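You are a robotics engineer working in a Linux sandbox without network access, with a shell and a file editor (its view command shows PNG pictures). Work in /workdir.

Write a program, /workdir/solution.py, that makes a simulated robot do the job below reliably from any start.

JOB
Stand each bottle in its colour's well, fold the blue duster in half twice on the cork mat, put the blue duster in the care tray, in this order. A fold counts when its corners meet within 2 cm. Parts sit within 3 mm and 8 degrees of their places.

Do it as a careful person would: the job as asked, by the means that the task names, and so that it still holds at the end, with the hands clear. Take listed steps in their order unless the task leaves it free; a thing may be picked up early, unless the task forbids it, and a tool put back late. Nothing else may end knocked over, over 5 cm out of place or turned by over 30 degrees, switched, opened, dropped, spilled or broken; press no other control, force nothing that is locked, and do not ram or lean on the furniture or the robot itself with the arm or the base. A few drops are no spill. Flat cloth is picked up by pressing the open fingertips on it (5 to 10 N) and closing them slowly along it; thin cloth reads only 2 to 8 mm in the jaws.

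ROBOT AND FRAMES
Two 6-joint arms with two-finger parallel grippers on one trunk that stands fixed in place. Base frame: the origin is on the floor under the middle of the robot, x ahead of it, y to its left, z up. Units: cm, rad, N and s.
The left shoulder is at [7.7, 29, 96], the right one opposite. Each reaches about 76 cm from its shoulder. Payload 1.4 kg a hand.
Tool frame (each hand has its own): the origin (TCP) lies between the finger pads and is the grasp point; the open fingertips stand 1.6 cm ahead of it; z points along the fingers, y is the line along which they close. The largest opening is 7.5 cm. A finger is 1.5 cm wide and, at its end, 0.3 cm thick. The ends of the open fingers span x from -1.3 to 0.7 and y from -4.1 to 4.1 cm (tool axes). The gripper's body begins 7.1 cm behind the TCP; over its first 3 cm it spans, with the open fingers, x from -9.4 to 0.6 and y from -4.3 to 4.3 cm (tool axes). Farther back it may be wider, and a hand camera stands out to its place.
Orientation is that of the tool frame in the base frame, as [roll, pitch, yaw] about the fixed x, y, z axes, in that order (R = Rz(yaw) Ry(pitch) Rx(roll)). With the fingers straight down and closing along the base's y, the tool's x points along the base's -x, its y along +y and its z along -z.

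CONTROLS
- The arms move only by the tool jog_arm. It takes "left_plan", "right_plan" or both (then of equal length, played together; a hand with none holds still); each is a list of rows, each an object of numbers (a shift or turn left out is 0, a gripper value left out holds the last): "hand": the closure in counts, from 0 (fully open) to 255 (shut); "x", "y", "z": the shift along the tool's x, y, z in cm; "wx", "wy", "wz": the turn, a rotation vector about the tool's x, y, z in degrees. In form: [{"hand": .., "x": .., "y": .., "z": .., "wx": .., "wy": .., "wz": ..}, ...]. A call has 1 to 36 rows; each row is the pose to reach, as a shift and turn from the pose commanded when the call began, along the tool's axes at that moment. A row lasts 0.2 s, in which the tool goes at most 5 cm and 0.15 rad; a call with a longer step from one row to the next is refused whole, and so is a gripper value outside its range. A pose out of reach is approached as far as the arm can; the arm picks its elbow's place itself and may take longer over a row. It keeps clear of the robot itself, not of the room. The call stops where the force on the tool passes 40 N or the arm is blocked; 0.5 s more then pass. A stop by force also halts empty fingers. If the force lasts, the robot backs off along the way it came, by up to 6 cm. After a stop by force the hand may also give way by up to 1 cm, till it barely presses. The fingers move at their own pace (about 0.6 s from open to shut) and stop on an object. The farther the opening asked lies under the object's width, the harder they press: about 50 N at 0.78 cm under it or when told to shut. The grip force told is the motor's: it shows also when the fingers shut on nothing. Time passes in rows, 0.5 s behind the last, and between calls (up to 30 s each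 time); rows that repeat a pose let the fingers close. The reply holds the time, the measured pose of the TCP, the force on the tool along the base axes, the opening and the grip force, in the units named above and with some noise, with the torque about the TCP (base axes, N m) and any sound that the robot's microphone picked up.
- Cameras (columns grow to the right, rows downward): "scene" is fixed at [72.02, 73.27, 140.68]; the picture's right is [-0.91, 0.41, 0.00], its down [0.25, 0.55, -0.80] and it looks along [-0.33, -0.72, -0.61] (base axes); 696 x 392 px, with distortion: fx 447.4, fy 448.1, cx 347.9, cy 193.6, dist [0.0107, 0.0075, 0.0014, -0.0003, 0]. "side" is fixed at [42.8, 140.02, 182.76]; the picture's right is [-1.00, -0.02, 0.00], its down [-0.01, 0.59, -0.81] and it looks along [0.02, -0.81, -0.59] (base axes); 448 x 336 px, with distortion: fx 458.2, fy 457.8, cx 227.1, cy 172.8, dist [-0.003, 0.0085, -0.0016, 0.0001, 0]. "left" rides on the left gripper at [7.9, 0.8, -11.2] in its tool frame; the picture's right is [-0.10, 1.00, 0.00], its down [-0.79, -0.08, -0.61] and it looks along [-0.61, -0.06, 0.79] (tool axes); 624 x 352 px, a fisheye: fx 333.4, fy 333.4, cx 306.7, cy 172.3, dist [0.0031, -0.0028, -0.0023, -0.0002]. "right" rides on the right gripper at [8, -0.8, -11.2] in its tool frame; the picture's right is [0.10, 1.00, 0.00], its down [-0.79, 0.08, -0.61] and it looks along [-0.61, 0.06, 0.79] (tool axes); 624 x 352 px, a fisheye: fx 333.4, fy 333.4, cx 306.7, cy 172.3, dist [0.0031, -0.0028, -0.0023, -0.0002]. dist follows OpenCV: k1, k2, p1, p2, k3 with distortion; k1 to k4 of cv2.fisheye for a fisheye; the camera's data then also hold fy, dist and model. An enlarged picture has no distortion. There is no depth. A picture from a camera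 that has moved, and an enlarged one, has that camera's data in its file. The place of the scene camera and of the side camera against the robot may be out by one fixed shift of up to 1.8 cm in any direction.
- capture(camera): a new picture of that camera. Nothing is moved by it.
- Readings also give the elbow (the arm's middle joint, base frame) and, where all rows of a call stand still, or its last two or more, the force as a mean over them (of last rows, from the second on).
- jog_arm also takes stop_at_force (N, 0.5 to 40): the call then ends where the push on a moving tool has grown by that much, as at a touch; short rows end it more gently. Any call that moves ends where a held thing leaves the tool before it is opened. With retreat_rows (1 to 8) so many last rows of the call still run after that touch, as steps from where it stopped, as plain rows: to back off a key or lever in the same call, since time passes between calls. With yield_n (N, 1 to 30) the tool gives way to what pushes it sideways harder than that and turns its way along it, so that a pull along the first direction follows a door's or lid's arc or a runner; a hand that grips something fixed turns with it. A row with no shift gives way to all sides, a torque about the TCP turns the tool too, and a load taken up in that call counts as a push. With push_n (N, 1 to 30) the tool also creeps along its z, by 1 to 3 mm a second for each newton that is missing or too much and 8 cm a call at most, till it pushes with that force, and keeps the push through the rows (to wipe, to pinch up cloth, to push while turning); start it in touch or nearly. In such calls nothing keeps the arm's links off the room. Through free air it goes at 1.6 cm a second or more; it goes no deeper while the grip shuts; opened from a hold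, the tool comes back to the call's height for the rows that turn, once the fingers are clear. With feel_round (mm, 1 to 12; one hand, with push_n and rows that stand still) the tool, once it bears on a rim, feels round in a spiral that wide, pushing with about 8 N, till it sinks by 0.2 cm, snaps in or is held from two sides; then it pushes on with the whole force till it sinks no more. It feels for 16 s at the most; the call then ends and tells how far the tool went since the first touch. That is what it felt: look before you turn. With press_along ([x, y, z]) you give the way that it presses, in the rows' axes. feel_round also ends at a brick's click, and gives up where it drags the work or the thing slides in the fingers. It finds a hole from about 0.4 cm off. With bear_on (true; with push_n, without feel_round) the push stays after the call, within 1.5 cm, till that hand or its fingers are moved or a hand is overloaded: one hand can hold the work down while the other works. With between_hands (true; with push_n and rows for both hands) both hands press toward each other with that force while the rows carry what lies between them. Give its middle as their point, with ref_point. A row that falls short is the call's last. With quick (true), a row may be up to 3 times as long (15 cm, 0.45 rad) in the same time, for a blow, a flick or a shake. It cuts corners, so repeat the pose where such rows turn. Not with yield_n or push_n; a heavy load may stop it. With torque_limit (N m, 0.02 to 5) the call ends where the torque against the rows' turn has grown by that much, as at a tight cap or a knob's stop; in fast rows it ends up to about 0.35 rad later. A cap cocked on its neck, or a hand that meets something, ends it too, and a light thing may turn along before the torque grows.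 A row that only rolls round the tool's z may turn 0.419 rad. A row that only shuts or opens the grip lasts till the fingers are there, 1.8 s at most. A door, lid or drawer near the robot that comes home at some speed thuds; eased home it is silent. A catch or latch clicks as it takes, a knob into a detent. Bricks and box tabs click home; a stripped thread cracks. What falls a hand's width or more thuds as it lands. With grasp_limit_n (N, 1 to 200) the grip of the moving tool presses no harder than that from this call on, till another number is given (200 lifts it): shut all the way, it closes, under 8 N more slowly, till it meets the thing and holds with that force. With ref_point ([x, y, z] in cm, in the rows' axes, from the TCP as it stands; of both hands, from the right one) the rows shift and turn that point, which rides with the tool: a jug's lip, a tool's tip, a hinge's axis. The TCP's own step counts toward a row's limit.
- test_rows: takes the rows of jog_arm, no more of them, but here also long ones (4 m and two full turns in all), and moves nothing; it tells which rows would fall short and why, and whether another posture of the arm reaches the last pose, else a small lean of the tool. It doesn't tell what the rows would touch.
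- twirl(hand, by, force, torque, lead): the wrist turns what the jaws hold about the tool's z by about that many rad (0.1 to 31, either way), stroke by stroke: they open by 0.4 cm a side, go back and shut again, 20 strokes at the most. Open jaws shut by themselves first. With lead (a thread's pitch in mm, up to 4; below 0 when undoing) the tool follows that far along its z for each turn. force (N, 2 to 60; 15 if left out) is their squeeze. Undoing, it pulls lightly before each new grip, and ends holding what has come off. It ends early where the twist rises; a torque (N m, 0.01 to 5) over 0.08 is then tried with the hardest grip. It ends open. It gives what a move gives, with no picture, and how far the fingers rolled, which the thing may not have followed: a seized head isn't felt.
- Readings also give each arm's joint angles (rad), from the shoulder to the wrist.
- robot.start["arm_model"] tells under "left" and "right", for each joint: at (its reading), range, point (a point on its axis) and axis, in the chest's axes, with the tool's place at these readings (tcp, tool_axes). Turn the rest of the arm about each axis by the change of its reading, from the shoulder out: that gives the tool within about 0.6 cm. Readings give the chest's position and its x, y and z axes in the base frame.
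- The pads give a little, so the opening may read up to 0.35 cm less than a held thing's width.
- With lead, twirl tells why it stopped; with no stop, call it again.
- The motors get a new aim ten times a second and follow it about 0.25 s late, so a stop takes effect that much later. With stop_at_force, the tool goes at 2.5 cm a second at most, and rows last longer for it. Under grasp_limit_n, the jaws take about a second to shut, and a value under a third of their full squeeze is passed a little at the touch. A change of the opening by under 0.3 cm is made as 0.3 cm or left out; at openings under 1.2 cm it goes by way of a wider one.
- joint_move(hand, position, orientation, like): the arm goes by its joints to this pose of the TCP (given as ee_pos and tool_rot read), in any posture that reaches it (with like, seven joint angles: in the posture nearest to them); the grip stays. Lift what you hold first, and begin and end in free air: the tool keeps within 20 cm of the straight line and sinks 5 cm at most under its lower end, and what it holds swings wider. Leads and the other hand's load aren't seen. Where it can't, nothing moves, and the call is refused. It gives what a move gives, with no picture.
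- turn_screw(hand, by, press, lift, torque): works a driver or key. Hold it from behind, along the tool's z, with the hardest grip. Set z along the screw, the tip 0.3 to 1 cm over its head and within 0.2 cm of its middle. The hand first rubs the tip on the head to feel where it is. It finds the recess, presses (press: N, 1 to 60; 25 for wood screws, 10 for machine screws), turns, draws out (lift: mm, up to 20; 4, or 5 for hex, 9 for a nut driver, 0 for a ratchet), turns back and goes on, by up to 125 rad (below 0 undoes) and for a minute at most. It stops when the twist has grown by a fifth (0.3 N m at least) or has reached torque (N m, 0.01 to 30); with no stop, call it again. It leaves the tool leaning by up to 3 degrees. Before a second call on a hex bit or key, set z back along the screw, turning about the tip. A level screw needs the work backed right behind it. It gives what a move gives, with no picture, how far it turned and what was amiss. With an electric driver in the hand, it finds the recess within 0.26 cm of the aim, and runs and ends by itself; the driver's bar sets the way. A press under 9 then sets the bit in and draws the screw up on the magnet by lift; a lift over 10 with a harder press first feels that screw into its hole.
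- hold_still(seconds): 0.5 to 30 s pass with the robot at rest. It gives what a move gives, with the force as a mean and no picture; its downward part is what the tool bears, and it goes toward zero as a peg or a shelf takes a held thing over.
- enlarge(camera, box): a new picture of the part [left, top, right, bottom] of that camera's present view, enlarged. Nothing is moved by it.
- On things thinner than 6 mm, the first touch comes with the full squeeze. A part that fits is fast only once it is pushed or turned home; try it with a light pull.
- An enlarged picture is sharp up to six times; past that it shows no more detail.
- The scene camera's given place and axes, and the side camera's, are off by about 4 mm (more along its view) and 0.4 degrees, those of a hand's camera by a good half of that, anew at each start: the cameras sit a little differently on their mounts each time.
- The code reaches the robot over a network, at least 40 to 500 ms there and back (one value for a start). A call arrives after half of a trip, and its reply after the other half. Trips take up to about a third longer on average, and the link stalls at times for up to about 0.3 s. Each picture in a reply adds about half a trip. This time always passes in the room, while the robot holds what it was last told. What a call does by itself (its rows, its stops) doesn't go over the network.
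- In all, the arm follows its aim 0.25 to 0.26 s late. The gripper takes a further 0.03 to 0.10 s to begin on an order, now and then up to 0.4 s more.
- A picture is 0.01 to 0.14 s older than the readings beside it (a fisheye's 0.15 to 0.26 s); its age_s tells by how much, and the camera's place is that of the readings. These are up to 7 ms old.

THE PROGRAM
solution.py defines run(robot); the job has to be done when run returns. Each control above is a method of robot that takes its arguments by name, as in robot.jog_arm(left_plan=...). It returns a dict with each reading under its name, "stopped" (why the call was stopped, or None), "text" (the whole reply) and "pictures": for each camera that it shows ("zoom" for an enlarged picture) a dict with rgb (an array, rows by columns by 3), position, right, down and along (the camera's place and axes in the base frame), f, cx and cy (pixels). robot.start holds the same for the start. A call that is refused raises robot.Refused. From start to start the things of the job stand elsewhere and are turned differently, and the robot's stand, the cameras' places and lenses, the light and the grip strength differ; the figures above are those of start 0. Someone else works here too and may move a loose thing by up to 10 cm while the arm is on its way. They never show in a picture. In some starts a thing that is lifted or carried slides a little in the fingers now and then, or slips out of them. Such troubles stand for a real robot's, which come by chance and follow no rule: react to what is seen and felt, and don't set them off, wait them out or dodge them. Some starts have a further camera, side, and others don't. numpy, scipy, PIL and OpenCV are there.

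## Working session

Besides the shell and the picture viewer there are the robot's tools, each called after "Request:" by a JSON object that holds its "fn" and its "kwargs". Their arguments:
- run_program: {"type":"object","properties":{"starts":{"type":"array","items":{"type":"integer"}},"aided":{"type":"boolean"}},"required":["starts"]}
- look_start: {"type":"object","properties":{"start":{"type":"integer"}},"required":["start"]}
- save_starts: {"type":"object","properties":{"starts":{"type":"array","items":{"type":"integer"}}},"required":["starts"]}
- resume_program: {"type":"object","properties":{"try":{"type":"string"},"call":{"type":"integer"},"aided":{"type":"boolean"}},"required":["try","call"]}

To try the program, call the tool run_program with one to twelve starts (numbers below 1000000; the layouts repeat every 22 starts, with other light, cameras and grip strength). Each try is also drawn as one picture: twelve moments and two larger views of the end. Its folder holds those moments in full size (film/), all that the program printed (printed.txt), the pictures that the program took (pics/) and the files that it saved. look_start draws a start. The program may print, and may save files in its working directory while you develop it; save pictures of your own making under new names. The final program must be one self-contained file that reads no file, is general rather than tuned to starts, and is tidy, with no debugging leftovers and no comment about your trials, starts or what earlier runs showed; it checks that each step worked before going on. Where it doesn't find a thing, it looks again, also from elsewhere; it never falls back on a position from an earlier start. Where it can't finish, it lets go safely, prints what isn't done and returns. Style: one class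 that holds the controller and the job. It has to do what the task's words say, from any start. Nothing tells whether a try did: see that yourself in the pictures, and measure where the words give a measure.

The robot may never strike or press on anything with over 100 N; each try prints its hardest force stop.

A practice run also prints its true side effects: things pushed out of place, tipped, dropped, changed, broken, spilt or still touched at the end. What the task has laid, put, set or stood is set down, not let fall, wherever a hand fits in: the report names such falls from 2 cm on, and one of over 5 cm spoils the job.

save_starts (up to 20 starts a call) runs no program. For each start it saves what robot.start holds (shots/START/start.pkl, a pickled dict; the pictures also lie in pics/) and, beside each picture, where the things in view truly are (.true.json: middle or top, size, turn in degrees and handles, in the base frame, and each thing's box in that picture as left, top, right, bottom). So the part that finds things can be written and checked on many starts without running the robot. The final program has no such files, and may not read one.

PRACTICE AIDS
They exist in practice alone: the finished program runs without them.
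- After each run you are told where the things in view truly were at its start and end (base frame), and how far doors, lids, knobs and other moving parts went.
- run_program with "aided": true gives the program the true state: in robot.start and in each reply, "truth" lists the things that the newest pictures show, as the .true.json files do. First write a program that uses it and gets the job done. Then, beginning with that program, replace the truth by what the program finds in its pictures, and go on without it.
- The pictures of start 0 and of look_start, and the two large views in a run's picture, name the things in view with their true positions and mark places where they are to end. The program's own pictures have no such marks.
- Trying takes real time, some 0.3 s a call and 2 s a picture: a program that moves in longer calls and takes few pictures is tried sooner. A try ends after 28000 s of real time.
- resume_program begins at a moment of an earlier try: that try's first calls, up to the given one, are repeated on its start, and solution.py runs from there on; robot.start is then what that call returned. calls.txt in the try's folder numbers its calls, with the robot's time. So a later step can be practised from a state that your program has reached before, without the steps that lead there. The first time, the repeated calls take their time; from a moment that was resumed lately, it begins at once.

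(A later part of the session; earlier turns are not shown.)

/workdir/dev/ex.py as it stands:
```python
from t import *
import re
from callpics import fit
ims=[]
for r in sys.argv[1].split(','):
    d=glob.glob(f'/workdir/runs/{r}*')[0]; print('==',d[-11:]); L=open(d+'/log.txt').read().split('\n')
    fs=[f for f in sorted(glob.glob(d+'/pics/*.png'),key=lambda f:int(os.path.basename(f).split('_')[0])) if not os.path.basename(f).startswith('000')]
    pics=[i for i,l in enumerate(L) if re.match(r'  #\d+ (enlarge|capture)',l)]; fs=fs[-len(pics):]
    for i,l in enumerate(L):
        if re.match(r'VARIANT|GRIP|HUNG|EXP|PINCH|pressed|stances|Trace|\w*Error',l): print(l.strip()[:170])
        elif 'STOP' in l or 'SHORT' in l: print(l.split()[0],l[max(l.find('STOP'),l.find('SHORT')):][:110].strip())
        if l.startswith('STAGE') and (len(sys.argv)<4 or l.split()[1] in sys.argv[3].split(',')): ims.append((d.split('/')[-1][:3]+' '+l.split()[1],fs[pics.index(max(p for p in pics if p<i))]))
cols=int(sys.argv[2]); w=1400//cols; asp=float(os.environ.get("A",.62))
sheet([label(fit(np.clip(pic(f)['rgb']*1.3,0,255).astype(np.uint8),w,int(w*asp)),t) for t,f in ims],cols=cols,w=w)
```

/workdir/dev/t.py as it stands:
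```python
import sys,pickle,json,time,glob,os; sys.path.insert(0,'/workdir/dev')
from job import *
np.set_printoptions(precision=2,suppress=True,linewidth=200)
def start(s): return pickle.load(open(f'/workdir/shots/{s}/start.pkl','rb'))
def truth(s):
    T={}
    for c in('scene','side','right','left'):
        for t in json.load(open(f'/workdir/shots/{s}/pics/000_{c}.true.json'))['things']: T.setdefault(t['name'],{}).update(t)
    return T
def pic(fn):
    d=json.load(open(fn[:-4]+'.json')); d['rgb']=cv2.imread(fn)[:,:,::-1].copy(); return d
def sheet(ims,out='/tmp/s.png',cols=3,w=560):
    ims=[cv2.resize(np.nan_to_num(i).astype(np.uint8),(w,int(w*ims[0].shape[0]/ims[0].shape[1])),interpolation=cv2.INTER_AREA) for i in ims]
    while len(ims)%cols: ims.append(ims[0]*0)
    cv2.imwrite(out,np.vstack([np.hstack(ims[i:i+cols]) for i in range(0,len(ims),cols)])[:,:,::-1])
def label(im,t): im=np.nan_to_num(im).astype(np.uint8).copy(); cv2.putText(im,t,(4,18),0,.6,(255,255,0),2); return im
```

View /tmp/s.png

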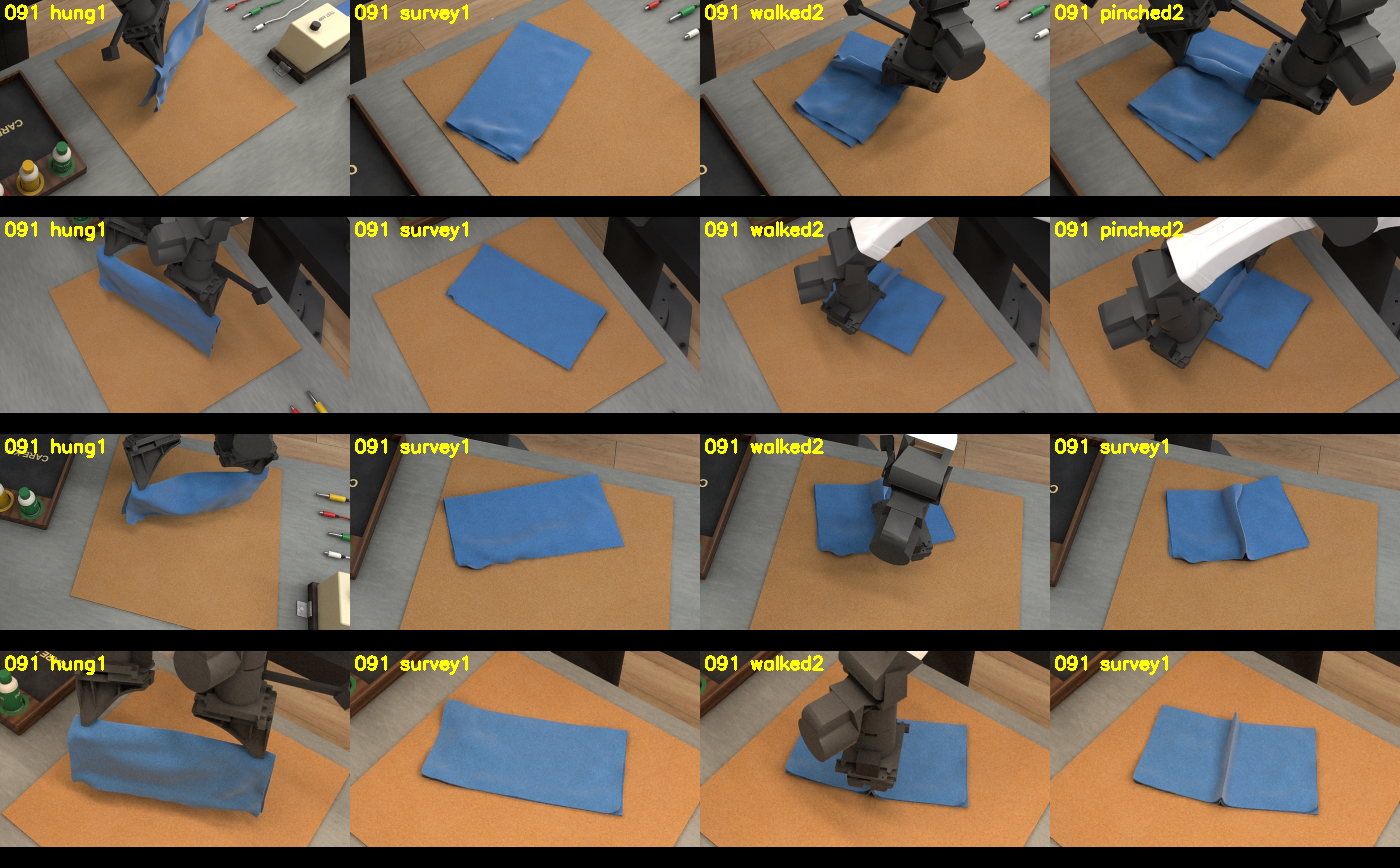

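```bash
cd /workdir; awk '/^BOX/{n++} n>=2 && n<4' runs/091_start154/log.txt | cut -c1-150 | grep -vE "^(TRUE|EXP|STAGE)" | sed -e 's/F\[[^]]*\]//g'
```

```text
BOX 0 left None [ -0.65 -15.89] 41.63 [20.81 24.35] 0.68
  #124 enlarge scene
stances {left: [ 1.  2. 67.], right: [-2. 41. 92.]} 0.01 96.76
  #125 t240.7 jog_arm n=14  r [38.48, 22.12, 83.75]  w3.48
  #126 capture right
seen right [0.  0.2] 0.04 0.14 0.00
  #127 t244.4 jog_arm n=5  r [37.9, 22.66, 78.8]  w3.48
  #128 t245.8 jog_arm n=2  r [37.8, 22.38, 76.92]  w3.48
tip off right [-0.15 -0.15  0.54] [-0.03  0.7   1.61]
  #129 t249.6 jog_arm n=14 {'push_n': 7, 'grasp_limit_n': 200} r [39.15, 22.84, 76.29]  w0.0
  #130 t250.7 jog_arm n=1  r [39.12, 22.87, 76.34]  w0.0
pressed right [-0.56  0.47 -0.  ]
  #131 t252.2 jog_arm n=3  r [39.29, 22.68, 76.68]  w0.0
lifted 0.00 [-0.37  0.27  0.32]
PINCH False right w0.0
  #132 t256.0 jog_arm n=14  r [29.41, -8.46, 103.91]  w7.47
  #133 enlarge scene
  #134 enlarge side
  #135 capture right
MAP 135 area 348.16 hidden 0.00
stances {left: [ 1.  2. 67.], right: [-2. 44. 93.]} 0.01 98.63
  #136 t263.6 jog_arm n=14  r [38.66, 22.7, 83.46]  w3.98
  #137 capture right
seen right [-0.2  0.2] 0.05 0.23 0.00
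  #138 t267.3 jog_arm n=5  r [38.25, 23.36, 78.46]  w3.98
  #139 t268.6 jog_arm n=2  r [38.07, 23.3, 77.07]  w3.98
tip off right [-0.05 -0.04  0.86] [-0.04  0.77  1.62]
  #140 t272.6 jog_arm n=15 {'push_n': 7, 'grasp_limit_n': 200} r [39.5, 23.92, 76.25]  w0.15
  #141 t273.7 jog_arm n=1  r [39.5, 23.93, 76.26]  w0.15
pressed right [-0.83  0.7   0.08]
  #142 t275.4 jog_arm n=3  r [39.84, 23.93, 76.69]  w0.15
lifted 0.15 [-0.47  0.69  0.48]
PINCH True right w0.15
  #143 t280.8 jog_arm n=20  l [28.27, 27.0, 109.15]  w0.3 | r [27.87, 8.52, 109.26]  w0.15
  #144 t283.9 jog_arm n=6 {'stop_at_force': 6} l [27.58, 29.02, 109.39]  w0.3 | r [28.07, 7.73, 109.92]  w0.15 STO
HUNG span 20.4 left w0.3 corner1 d2.2 right w0.15 corner0 d0.4
  #145 t289.2 jog_arm n=20  l [60.02, 28.49, 79.43]  w0.3 | r [57.76, 7.29, 79.54]  w0.15
  #146 t290.6 jog_arm n=2  l [60.29, 28.34, 77.79]  w0.3
  #147 t292.2 jog_arm n=1  l [60.11, 29.08, 77.39]  w4.5
  #148 t294.5 jog_arm n=6  l [62.48, 29.37, 83.54]  w4.5
  #149 t298.2 jog_arm n=14  l [25.46, 22.16, 103.38]  w7.5
  #150 enlarge scene
  #151 enlarge side
  #152 capture left
MAP 152 area 491.92 hidden 0.00
BOX 0 right None [-15.98 -12.18] -20.26 [21.62 24.06] 0.95
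  #153 enlarge scene
stances {right: [24. 29. 73.], left: [  5. -14. -71.]} 0.01 -70.78
  #154 t304.9 jog_arm n=4  r [58.29, 6.09, 79.35]  w0.15
  #155 t307.8 jog_arm n=10  l [36.13, 9.89, 82.87]  w3.42
  #156 capture left
seen left [-0.4 -0.4] 0.15 0.42 0.00
  #157 t311.2 jog_arm n=4  l [35.97, 9.13, 78.26]  w3.42
  #158 t312.7 jog_arm n=2  l [35.68, 9.31, 77.08]  w3.42
tip off left [-0.09 -0.04  0.91] [ 0.09 -0.25 -1.24]
  #159 t316.4 jog_arm n=14 {'push_n': 7, 'grasp_limit_n': 200} l [36.97, 9.61, 76.42]  w0.17
  #160 t317.6 jog_arm n=1  l [36.97, 9.61, 76.43]  w0.17
pressed left [-0.85 -0.75  0.27]
  #161 t319.2 jog_arm n=3  l [36.82, 9.96, 78.47]  w0.17
lifted 0.17 [-1.01 -0.43  2.33]
PINCH True left w0.17
  #162 t324.7 jog_arm n=19  l [27.39, 28.34, 109.38]  w0.17 | r [28.17, 6.41, 108.98]  w0.15
  #163 t327.6 jog_arm n=6 {'stop_at_force': 6} l [27.53, 30.41, 109.17]  w0.17 | r [28.41, 5.18, 109.46]  w0.15 STO
HUNG span 25.1 left w0.17 corner3 d1.0 right w0.15 corner0 d0.6
  #164 t332.3 jog_arm n=16  l [64.58, 30.03, 105.0]  w0.17 | r [64.31, 4.49, 104.24]  w0.15
  #165 t337.0 jog_arm n=18  l [34.83, 29.57, 78.65]  w0.17 | r [35.12, 6.27, 78.99]  w0.15
  #166 enlarge scene
  #167 t338.9 jog_arm n=1  l [34.81, 29.62, 78.65]  w2.98 | r [35.13, 6.2, 78.94]  w2.95
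  #168 t341.2 jog_arm n=6  l [32.77, 31.59, 84.49]  w2.98 | r [33.26, 3.99, 84.59]  w2.95
  #169 t344.5 jog_arm n=12  l [30.72, 22.18, 103.35]  w7.47 | r [28.5, -28.37, 97.39]  w7.5
  #170 enlarge scene
  #171 enlarge side
  #172 capture left
MAP 172 area 862.88 hidden 0.00
```

```bash
cd /workdir; awk '/^BOX 1/{n++} n>=1 && n<2' runs/091_start161/log.txt | cut -c1-170 | grep -vE "^(TRUE|EXP|STAGE)" 
```

```text
BOX 1 None 1 [ -3.91 -19.62] 26.82 [14.85 29.33] 1.00
  #253 enlarge scene
CHECKPOINT 253 
stances {left: [ 0.  0. 27.]} 0.00 26.82
  #254 t430.1 jog_arm n=10  l [38.12, 12.55, 83.24] F[0.3, 0.6, -0.5] w5.47
  #255 capture left
seen left [ 0.2 -0.2] 0.55 0.55 0.04
  #256 t433.3 jog_arm n=5  l [38.28, 12.17, 78.17] F[-0.4, 1.6, 0.4] w5.47
  #257 t434.5 jog_arm n=2  l [38.33, 12.19, 77.07] F[0.7, -0.9, -0.8] w5.47
tip off left [ 0.2  -0.15  1.  ] [ 0.01 -0.    0.47]
  #258 t443.9 jog_arm n=18 {'push_n': 7, 'grasp_limit_n': 200} l [38.19, 12.28, 76.12] F[-1.5, 0.5, 7.6] w0.47
  #259 t444.8 jog_arm n=1  l [38.19, 12.28, 76.12] F[-0.3, 1.6, 7.8] w0.47
pressed left [ 0.08 -0.07  0.07]
  #260 t446.3 jog_arm n=3  l [38.19, 12.38, 77.96] F[-1.9, 0.5, -0.4] w0.47
lifted 0.47 [0.04 0.04 1.87]
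PINCH True left w0.47
  #261 capture left
  #262 t448.4 hold_still n=0 {'seconds': 0.7} l [38.3, 12.29, 78.04] F[0.1, -0.1, 0.1] w0.47 | r [27.65, -28.17, 96.94] F[0.3, -0.1, 0.8] w7.5
  #263 capture left
HALVES left 7.70 7.67 0.03
  #264 enlarge scene
  #265 t451.2 jog_arm n=1  l [38.29, 12.33, 78.04] F[-1.5, 0.2, 0.1] w4.95
  #266 t452.3 jog_arm n=2  l [38.2, 12.28, 79.47] F[-0.4, 0.9, -0.5] w4.95
  #267 t454.2 jog_arm n=6  l [42.28, 13.97, 78.63] F[-0.6, 0.0, -0.5] w4.95
  #268 t455.4 jog_arm n=2  l [42.36, 14.19, 77.11] F[-0.5, 0.1, -0.4] w4.95
  #269 t457.5 jog_arm n=5  l [42.29, 14.21, 76.92] F[0.1, 0.3, 0.1] w0.3
  #270 t458.4 jog_arm n=1  l [42.29, 14.21, 76.92] F[0.0, 0.0, 1.2] w0.3
PINCH nip left 0.30 [-6.05 -4.28  0.92]
  #271 t459.5 jog_arm n=2  l [42.14, 14.27, 77.39] F[0.0, 0.0, 0.3] w0.3
  #272 t460.8 jog_arm n=1  l [42.27, 14.25, 77.8] F[0.5, -0.6, 0.7] w5.0
  #273 t461.9 jog_arm n=2  l [42.2, 14.33, 79.05] F[-0.6, -1.2, 0.0] w5.0
  #274 t463.8 jog_arm n=6  l [46.13, 15.7, 79.08] F[-0.4, -0.2, -0.4] w5.0
  #275 t464.9 jog_arm n=2  l [45.86, 15.8, 77.51] F[0.6, -0.6, 0.3] w5.0
  #276 t466.8 jog_arm n=5  l [45.65, 15.91, 77.2] F[0.0, -0.3, 0.0] w0.25
  #277 t467.7 jog_arm n=1  l [45.65, 15.91, 77.2] F[0.4, 0.1, -0.1] w0.25
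PINCH nip left 0.25 [-2.67 -2.45  1.19]
  #278 t468.8 jog_arm n=2  l [45.67, 15.87, 77.9] F[-0.1, -0.7, -1.4] w0.25
  #279 capture left
RIMS -0.58 7.70 7.60
  #280 enlarge scene
stances {left: [-4. -2. 26.], right: [32. 18. 29.]} 0.04
  #281 t472.1 jog_arm n=1  l [45.69, 15.88, 78.14] F[0.9, -0.4, -0.6] w4.95
  #282 t473.2 jog_arm n=2  l [45.69, 15.93, 78.84] F[1.8, -0.3, -1.1] w4.95
  #283 t475.1 jog_arm n=6  l [48.91, 17.38, 78.5] F[2.4, -0.7, -0.3] w4.95
  #284 t476.2 jog_arm n=2  l [49.62, 17.22, 78.71] F[-0.2, -0.5, -0.1] w4.95
  #285 t477.3 jog_arm n=2  l [49.17, 17.37, 77.8] F[-1.6, 1.2, 0.0] w4.95
  #286 t479.5 jog_arm n=5  l [49.13, 17.33, 77.72] F[-0.4, 0.6, 0.3] w0.3
  #287 t480.4 jog_arm n=1  l [49.14, 17.34, 77.73] F[0.0, -0.1, 0.1] w0.3
PINCH nip left 0.30 [ 0.64 -0.92  1.58]
  #288 t483.9 jog_arm n=14  r [34.46, 10.45, 81.57] F[-0.8, -0.9, 0.2] w5.0
  #289 t485.6 jog_arm n=5  r [37.01, 12.9, 79.84] F[-2.4, -2.0, 3.0] w5.0
  #290 t486.7 jog_arm n=2  r [37.56, 13.22, 79.22] F[-2.4, -2.5, 5.8] w5.0
  #291 t487.8 jog_arm n=2  r [37.63, 13.3, 79.01] F[-2.3, -1.4, 6.5] w5.0
  #292 t488.9 jog_arm n=2  r [37.49, 13.05, 78.81] F[-0.7, 0.2, 8.1] w5.0
  #293 t490.5 jog_arm n=2  r [36.63, 11.4, 76.88] F[0.6, -0.4, -0.8] w5.0 STOP stopped in row 2 (right hand): the force on the tool passed its limit at 40 N (the readings
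  #294 t493.1 jog_arm n=5  r [36.38, 11.05, 76.6] F[-0.2, -0.2, -0.1] w0.0
  #295 t494.0 jog_arm n=1  r [36.38, 11.05, 76.6] F[-0.6, 0.6, 1.9] w0.0
PINCH nip right 0.00 [-10.05  -7.26   0.3 ]
  #296 t495.1 jog_arm n=2  l [50.41, 17.99, 77.69] F[-1.5, -0.1, 0.1] w0.3
  #297 t496.4 jog_arm n=1  l [50.2, 18.03, 77.71] F[-0.1, -1.2, -0.2] w4.53 | r [36.53, 10.82, 76.88] F[-0.8, 0.3, 0.6] w4.55
  #298 t499.2 jog_arm n=7  l [52.14, 17.98, 82.91] F[-2.1, 1.3, -0.1] w4.53 | r [36.31, 10.58, 81.91] F[0.1, 0.0, 0.0] w4.55
  #299 t502.7 jog_arm n=14  l [26.9, 22.54, 102.6] F[-0.2, 0.1, -0.2] w7.5 | r [27.85, -28.35, 96.84] F[1.3, 0.7, 0.2] w7.5
  #300 enlarge scene
  #301 enlarge side
  #302 capture left
MAP 302 area 384.44 hidden 0.00
```

```bash
cd /workdir; for r in runs/08[2-9]_* runs/090_*; do l=$(grep -hE "^EXP (survey1|survey2|tray)" $r/log.txt | sed -e 's/^EXP \([a-z0-9]*\) .*) d \[ *\([0-9.]*\) *\([0-9.]*\) .* \([0-9.]*\) *\] 3D.*/\1:\2,\3,\4/' | sed -e 's/survey1:\([0-9.]*,[0-9.]*\),[0-9.]*/1:\1/' -e 's/survey2:.*,/2:/' -e 's/tray:.*,/T:/' | tr '\n' ' '); [ -n "$l" ] && echo "${r#runs/} $l $(grep -h ^VARIANT $r/log.txt | cut -c9-110)"; done; sed -n '/def fold_strip/,/def stow/p' bak/src_089/60_fold.py
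```

```text
082_start44 1:0.9,1.3 2:19.4  {back: 0, flips: 0, lax: 1, part: 0.50, dx: 0.80, bite2: 3.00, short: 4.00, crimp: 0, part3: 0.50, bit
082_start45 1:0.6,1.4 2:3.3 T:3.4  {back: 1, flips: 0, lax: 1, part: 0.50, dx: 0.80, bite2: 3.00, short: 4.00, crimp: 1, part3: 0.50, bit
082_start46 1:1.3,2.1 2:2.4 T:2.5  {back: 1, flips: 1, lax: 1, part: 0.50, dx: 0.80, bite2: 3.00, short: 4.00, crimp: 0, part3: 0.50, bit
082_start47 1:1.9,2.1 2:19.4  {back: 0, flips: 0, lax: 1, part: 0.65, dx: 0.50, bite2: 3.00, short: 4.00, crimp: 1, part3: 0.50, bit
082_start50 1:2.9,2.9 2:3.1 T:3.6  {back: 0, flips: 0, lax: 1, part: 0.50, dx: 0.80, bite2: 2.20, short: 3.40, crimp: 0, part3: 0.50, bit
082_start51 1:1.5,2. 2:20.7  {back: 1, flips: 0, lax: 1, part: 0.50, dx: 0.80, bite2: 2.20, short: 3.40, crimp: 1, part3: 0.50, bit
082_start52 1:1.6,1.6 2:7.7  {back: 1, flips: 1, lax: 1, part: 0.50, dx: 0.80, bite2: 2.20, short: 3.40, crimp: 0, part3: 0.50, bit
082_start54 1:1.4,2.2 1:1.3,2.2 1:1.9,2.2 1:2.2,2.6 2:14.5 T:14.3  {back: 0, flips: 0, lax: 1, part: 0.65, dx: 0.50, bite2: 2.20, short: 3.40, crimp: 1, part3: 0.50, bit
082_start59 1:0.7,1.5 2:22.3  {back: 1, flips: 0, lax: 1, part: 0.65, dx: 0.50, bite2: 2.20, short: 3.40, crimp: 0, part3: 0.50, bit
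082_start65 1:0.6,4.6 2:18.6  {back: 1, flips: 1, lax: 1, part: 0.65, dx: 0.50, bite2: 2.20, short: 3.40, crimp: 1, part3: 0.50, bit
086_start66 1:0.9,1.7 1:0.8,1.1 2:1.9 T:1.7  {iron: 1}
086_start69 1:1.6,2.9 1:0.5,3.3  {iron: 1, walk: ((4, 1.10), (7.30, 1.60), (10, 2.00)), ridge3: 0.50}
086_start72 1:2.,2.3 1:2.1,2.7  {iron: 1}
086_start76 1:0.9,2.8 1:0.8,1.8  {iron: 1, walk: ((4, 1.10), (7.30, 1.60), (10, 2.00)), ridge3: 0.50}
086_start81 1:3.4,6.  {deep: 3.30, walk: ((4, 1.10), (7.30, 1.60), (10, 2.00))}
087_start89 1:1.,1.3 2:5.2 T:6.1  {bite0: 2.60, bite: 2.30, irons: ((0.70, 7, 0), (0.70, 7, 8))}
087_start91 1:0.7,0.8 2:4.5  {bite: 2.90, irons: ((0.70, 7, 8), (0.70, 14, 2))}
087_start92 1:1.3,4.5  {bite0: 2.60, bite: 2.30, irons: ((0.70, 7, 8), (0.70, 14, 2))}
087_start93 1:0.5,1.1 2:3.3  {bite0: 2.30, bite: 1.80, irons: ((0.70, 7, 8), (0.70, 14, 2))}
087_start94 1:0.6,1.7 2: T:3.3  {bite: 2.90, irons: ((-1.40, 7, 0), (1.50, 7, 8))}
087_start95 1:1.6,3.4 2:6.6  {bite0: 2.60, bite: 2.30, irons: ((-1.40, 7, 0), (1.50, 7, 8))}
087_start96 1:0.2,0.6 2:3.4 T:1.3  {bite0: 2.30, bite: 1.80, irons: ((-1.40, 7, 0), (1.50, 7, 8))}
087_start97 1:0.9,1.3 2:5.6  {bite: 2.90, irons: ((-1.40, 12, 0), (-1.40, 12, 0))}
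087_start98 1:0.2,1.5 2:2.1 T:1.7  {bite0: 2.60, bite: 2.30, irons: ((-1.40, 12, 0), (-1.40, 12, 0))}
087_start99 1:2.1,3.3 2:3.5 T:5.9  {bite0: 2.30, bite: 1.80, irons: ((-1.40, 12, 0), (-1.40, 12, 0))}
088_start110 1:0.1,1.1 2:5.8 2: T:1.6  {}
088_start112 1:2.1,5.5 2:2.9 2: 2:8.9 T:17.8  {lift: 3.00, lift_lean: 0.30}
088_start113 1:0.7,1.3 2:10.4 2: 2: 2: 2: 2: 2: 2:  {turn: drag}
088_start116 1:0.4,0.9 2:19.4  {}
088_start118 1:1.6,3.1 1:1.5,3. 1:1.,3. 1:1.,3. 1:1.,3.  {lift: 3.00, lift_lean: 0.30}
088_start119 1:1.5,1.9 2:2.4 2:4.7 T:6.7  {turn: drag}
088_start131 1:0.5,0.6 1:0.3,1.7  {lift: 3.00, lift_lean: 0.30, turn: drag}
089_start133 1:0.6,0.6 1:0.6,1.9 1:0.5,1.8 1:0.4,1.8 1:0.4,1.7  {rims: ((2.20, 0, 0.30, 16), (2.60, 0, 0.30, 16), (2.00, 1.50, 0.30, 6))}
089_start135 1:0.8,2.7 1:0.2,2.1  {rims: ((2.40, 0, 0.20, 6), (2.60, 0, 0.30, 6), (2.00, 1.50, 0.30, 6))}
089_start136 1:1.2,2. 1:0.7,2. 1:0.6,2. 1:0.7,2. 1:0.6,2.2  {}
089_start137 1:0.4,0.7 1:0.9,2.1 1:0.6,2.4  {lean0: 0.30, rims: ((2.20, 0, 0.30, 16), (2.60, 0, 0.30, 16), (2.00, 1.50, 0.30, 6))}
089_start138 1:0.4,0.8 1:0.4,0.7 1:0.3,0.6 1:0.5,0.6 1:0.5,0.5 1:0.3,2.  {rims: ((1.00, 2.00, 0.25, 6), (3.00, 0, 0.40, 6), (2.00, 1.50, 0.30, 6))}
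089_start139 1:0.8,1.6 1:0.8,1.5 1:0.8,1.5  {rims: ((2.40, 0, 0.20, 6), (2.60, 0, 0.30, 6), (2.00, 1.50, 0.30, 6))}
089_start140 1:0.7,1.5 1:0.5,2.4 1:0.6,2.3  {lean0: 0.30}
089_start141 1:0.9,2.5 1:0.9,2.2 1:0.8,2. 1:0.8,1.9 1:0.9,1.5 1:0.8,1.5  {rims: ((2.20, 0, 0.30, 16), (2.60, 0, 0.30, 16), (2.00, 1.50, 0.30, 6))}
089_start142 1:1.3,1.6 1:1.3,1.5 1:1.3,1.3 1:1.2,1.4 1:1.2,1.3  {rims: ((1.00, 2.00, 0.25, 6), (3.00, 0, 0.40, 6), (2.00, 1.50, 0.30, 6))}
089_start153 1:0.8,2.1 1:1.3,1.7 1:1.,1.7 1:1.,1.7  {lean0: 0.30, rims: ((2.40, 0, 0.20, 6), (2.60, 0, 0.30, 6), (2.00, 1.50, 0.30, 6))}
090_start133 1:1.4,2.2 2:7.6 T:9.8  {} 01:39:55
    def fold_strip(self, duster, box):
        """Fold the halved duster in the same way, and lay it down toward the tray. Tells whether
        it came to that."""
        v = self.v
        crease, rim = (box.at(share, 0.5) + v["bias2"] * box.left for share in (0, 1))
        aside = {"left": self.on_mat(rim + 13 * box.left, 9)}
        stance = self.stances_for([aside], {"left": np.r_[-0.3 * box.left, bearing(-box.left)]})[0]["left"]
        self.travel({"left": self.tip_pose(aside["left"], stance)}, 4.0)
        if not self.try_pinch({"right": scoop(crease, box.ahead, 1.5, 3.6, step=0.2, sight=17)}, duster, 1.0):
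            return False
        spots = [scoop(rim, -box.ahead, bite, bite + lead + 1.0, step=step, lead=lead, sight=17) for bite, lead, step, _ in v["rims"]]
        for spot, rim_values in zip(spots, v["rims"]):
            spot.push = rim_values[3]
        if not self.pinch_layers("left", spots, duster, ["right"]):
            return False
        self.stage("pinched2", at=duster.middle, size=26)
        span = norm(self.tip("left") - self.tip("right")) + v["taut"]
        near = self.work_place() + [2.5, 0]
        lanes, way = {"left": near + [span, 0], "right": near}, across(AHEAD)
        wishes = {hand: self.stance(hand) - [0, 0, bearing(box.ahead)] for hand in HANDS}
        self.sweep(lanes, way, [(15, 9), (15.5, 17.5)], wishes, 3)
        self.stage("hung2", at=near + [6, 15], size=30)
        self.sweep(lanes, way, [(14, 14), (9.5, 8), (4.5, 4), (v["end2"], 2.3)], wishes, 3)
        self.stage("laid2", at=near + [6, 8], size=22)
        held = self.holds_duster(*HANDS)
        self.release(dict.fromkeys(HANDS, -1.0 * way), 2.5)
        self.duster_place = near + [HALF_SIDE / 2 - 1.5, HALF_SIDE / 2 + 1]
        return held

    def stow(self, duster, box):
```

```bash
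cd /workdir/dev; A=.62 python3 ex.py 091_start154,091_start158 2 hung1,survey1 >/dev/null
```

```text
(no output)
```

View /tmp/s.png

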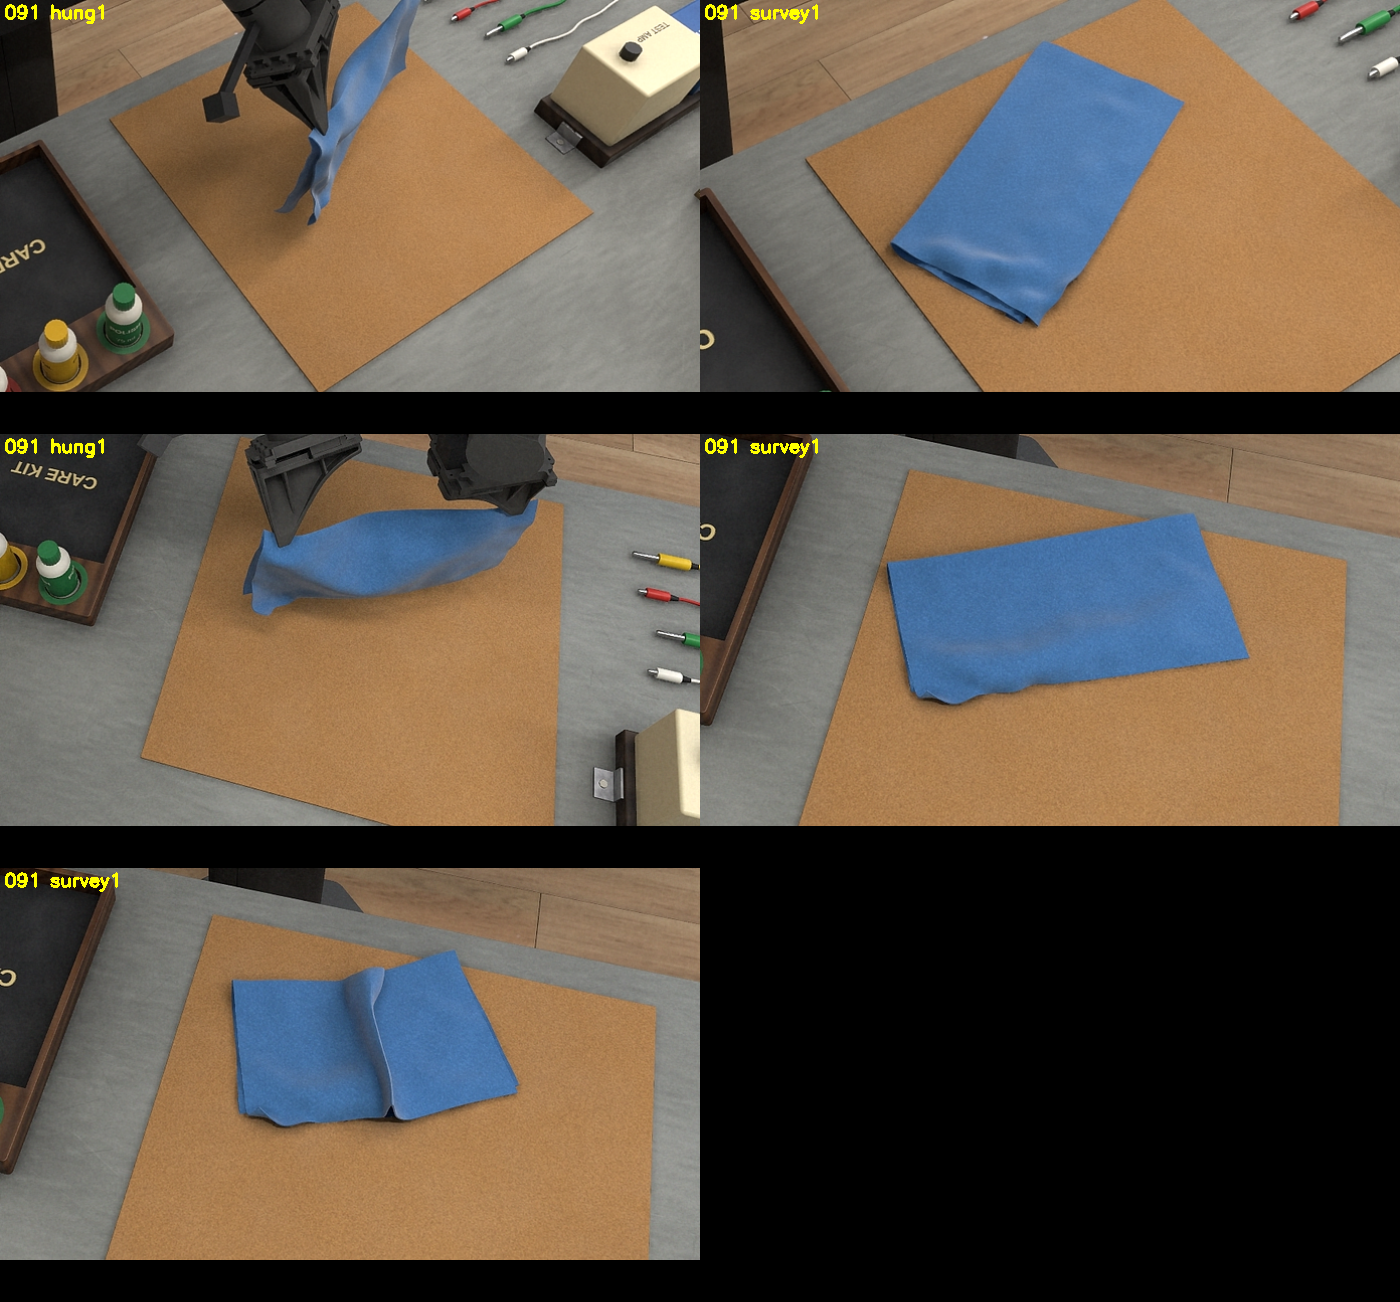

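```bash
cd /workdir; grep -H "^CURL" runs/091_*/log.txt | sed -e 's/runs.091_start//' -e 's/.log.txt:CURL//' | awk '{printf "%s%s", $0, ($4=="before"?"":"") "\n"}'; grep -H "^TRUE" runs/091_start15[478]/log.txt runs/091_start161/log.txt | awk -F: '{a[$1]=a[$1] "\n" $2} END{}' 
```

```text
154 FL c2 before seen 0.18 true [-0.1 -0.1] z 0.20 diag 40.74
154 FR c1 before seen 0.61 true [0.3 0.1] z 0.10 diag 41.09
154 NL c3 before seen 0.22 true [-0.3  0.4] z 0.40 diag 41.09
154 NL c3 after seen 0.22 true [-0.2  0. ] z 0.40 diag 41.30
154 NR c0 before seen 0.78 true [0.3 0.7] z 1.20 diag 40.88
154 NR c0 after seen 0.78 true [-0.3 -0.1] z 0.80 diag 41.80
156 FL c1 before seen 5.12 true [5.  6.9] z 1.70 diag 32.69
156 FL c1 after seen 5.12 true [2.4 5.3] z 1.90 diag 35.69
156 FR c2 before seen -0.18 true [-0.2  0.4] z 1.30 diag 40.83
156 NL c0 before seen 0.21 true [ 0.1 -0. ] z 0.30 diag 40.83
156 NL c0 after seen 0.21 true [ 0.1 -0. ] z 0.20 diag 40.83
156 NR c3 before seen 0.10 true [ 0.1 -0.2] z 0.10 diag 35.47
156 NR c3 after seen 0.10 true [-0.9 -0.8] z 0.10 diag 35.95
157 FL c0 before seen 0.78 true [0.2 0.6] z 1.30 diag 40.78
157 FL c0 after seen 0.78 true [-0.1  0.5] z 0.40 diag 41.12
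157 FR c3 before seen 1.81 true [0.8 1.1] z 0.70 diag 38.94
157 FR c3 after seen 1.81 true [0.  1.3] z 0.30 diag 39.28
157 NL c1 before seen 1.42 true [1.  0.7] z 0.40 diag 39.28
157 NL c1 after seen 1.42 true [0.8 0.5] z 0.10 diag 39.50
157 NR c2 before seen 0.41 true [ 0.5 -0.2] z -0.20 diag 41.27
157 NR c2 after seen 0.41 true [ 0.2 -0.7] z -0.20 diag 41.62
158 FL c2 before seen 0.85 true [0.2 0.3] z 1.10 diag 41.08
158 FL c2 after seen 0.85 true [-0.9  0. ] z 0.10 diag 41.94
158 FR c3 before seen 3.96 true [5.7 5.6] z 0.30 diag 33.03
158 FR c3 after seen 3.96 true [1.8 1.7] z 1.20 diag 38.48
158 NL c1 before seen 0.85 true [ 0.8 -0.1] z -0.20 diag 38.62
158 NL c1 after seen 0.85 true [ 0.4 -0.5] z -0.20 diag 39.32
158 NR c0 before seen 0.42 true [0.3 0.4] z -0.20 diag 41.72
158 NR c0 after seen 0.42 true [0.1 0.4] z -0.20 diag 41.86
161 FL c1 before seen 0.99 true [0.5 1.4] z 1.20 diag 38.83
161 FL c1 after seen 0.99 true [0.2 1.3] z 1.10 diag 39.11
161 FR c2 before seen 0.42 true [ 0.2 -0.1] z 0.60 diag 41.30
161 NL c0 before seen 0.57 true [0.3 0. ] z 0.10 diag 41.30
161 NL c0 after seen 0.57 true [ 0.1 -0.5] z 0.10 diag 41.80
161 NR c3 before seen 1.70 true [0.7 1.4] z 0.70 diag 39.04
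161 NR c3 after seen 1.70 true [-0.3  0.7] z 0.80 diag 40.25
```

```bash
cd /workdir/dev; A=.62 python3 ex.py 091_start158,091_start161,091_start157 5 ironed,ridge >/dev/null
```

```text
(no output)
```

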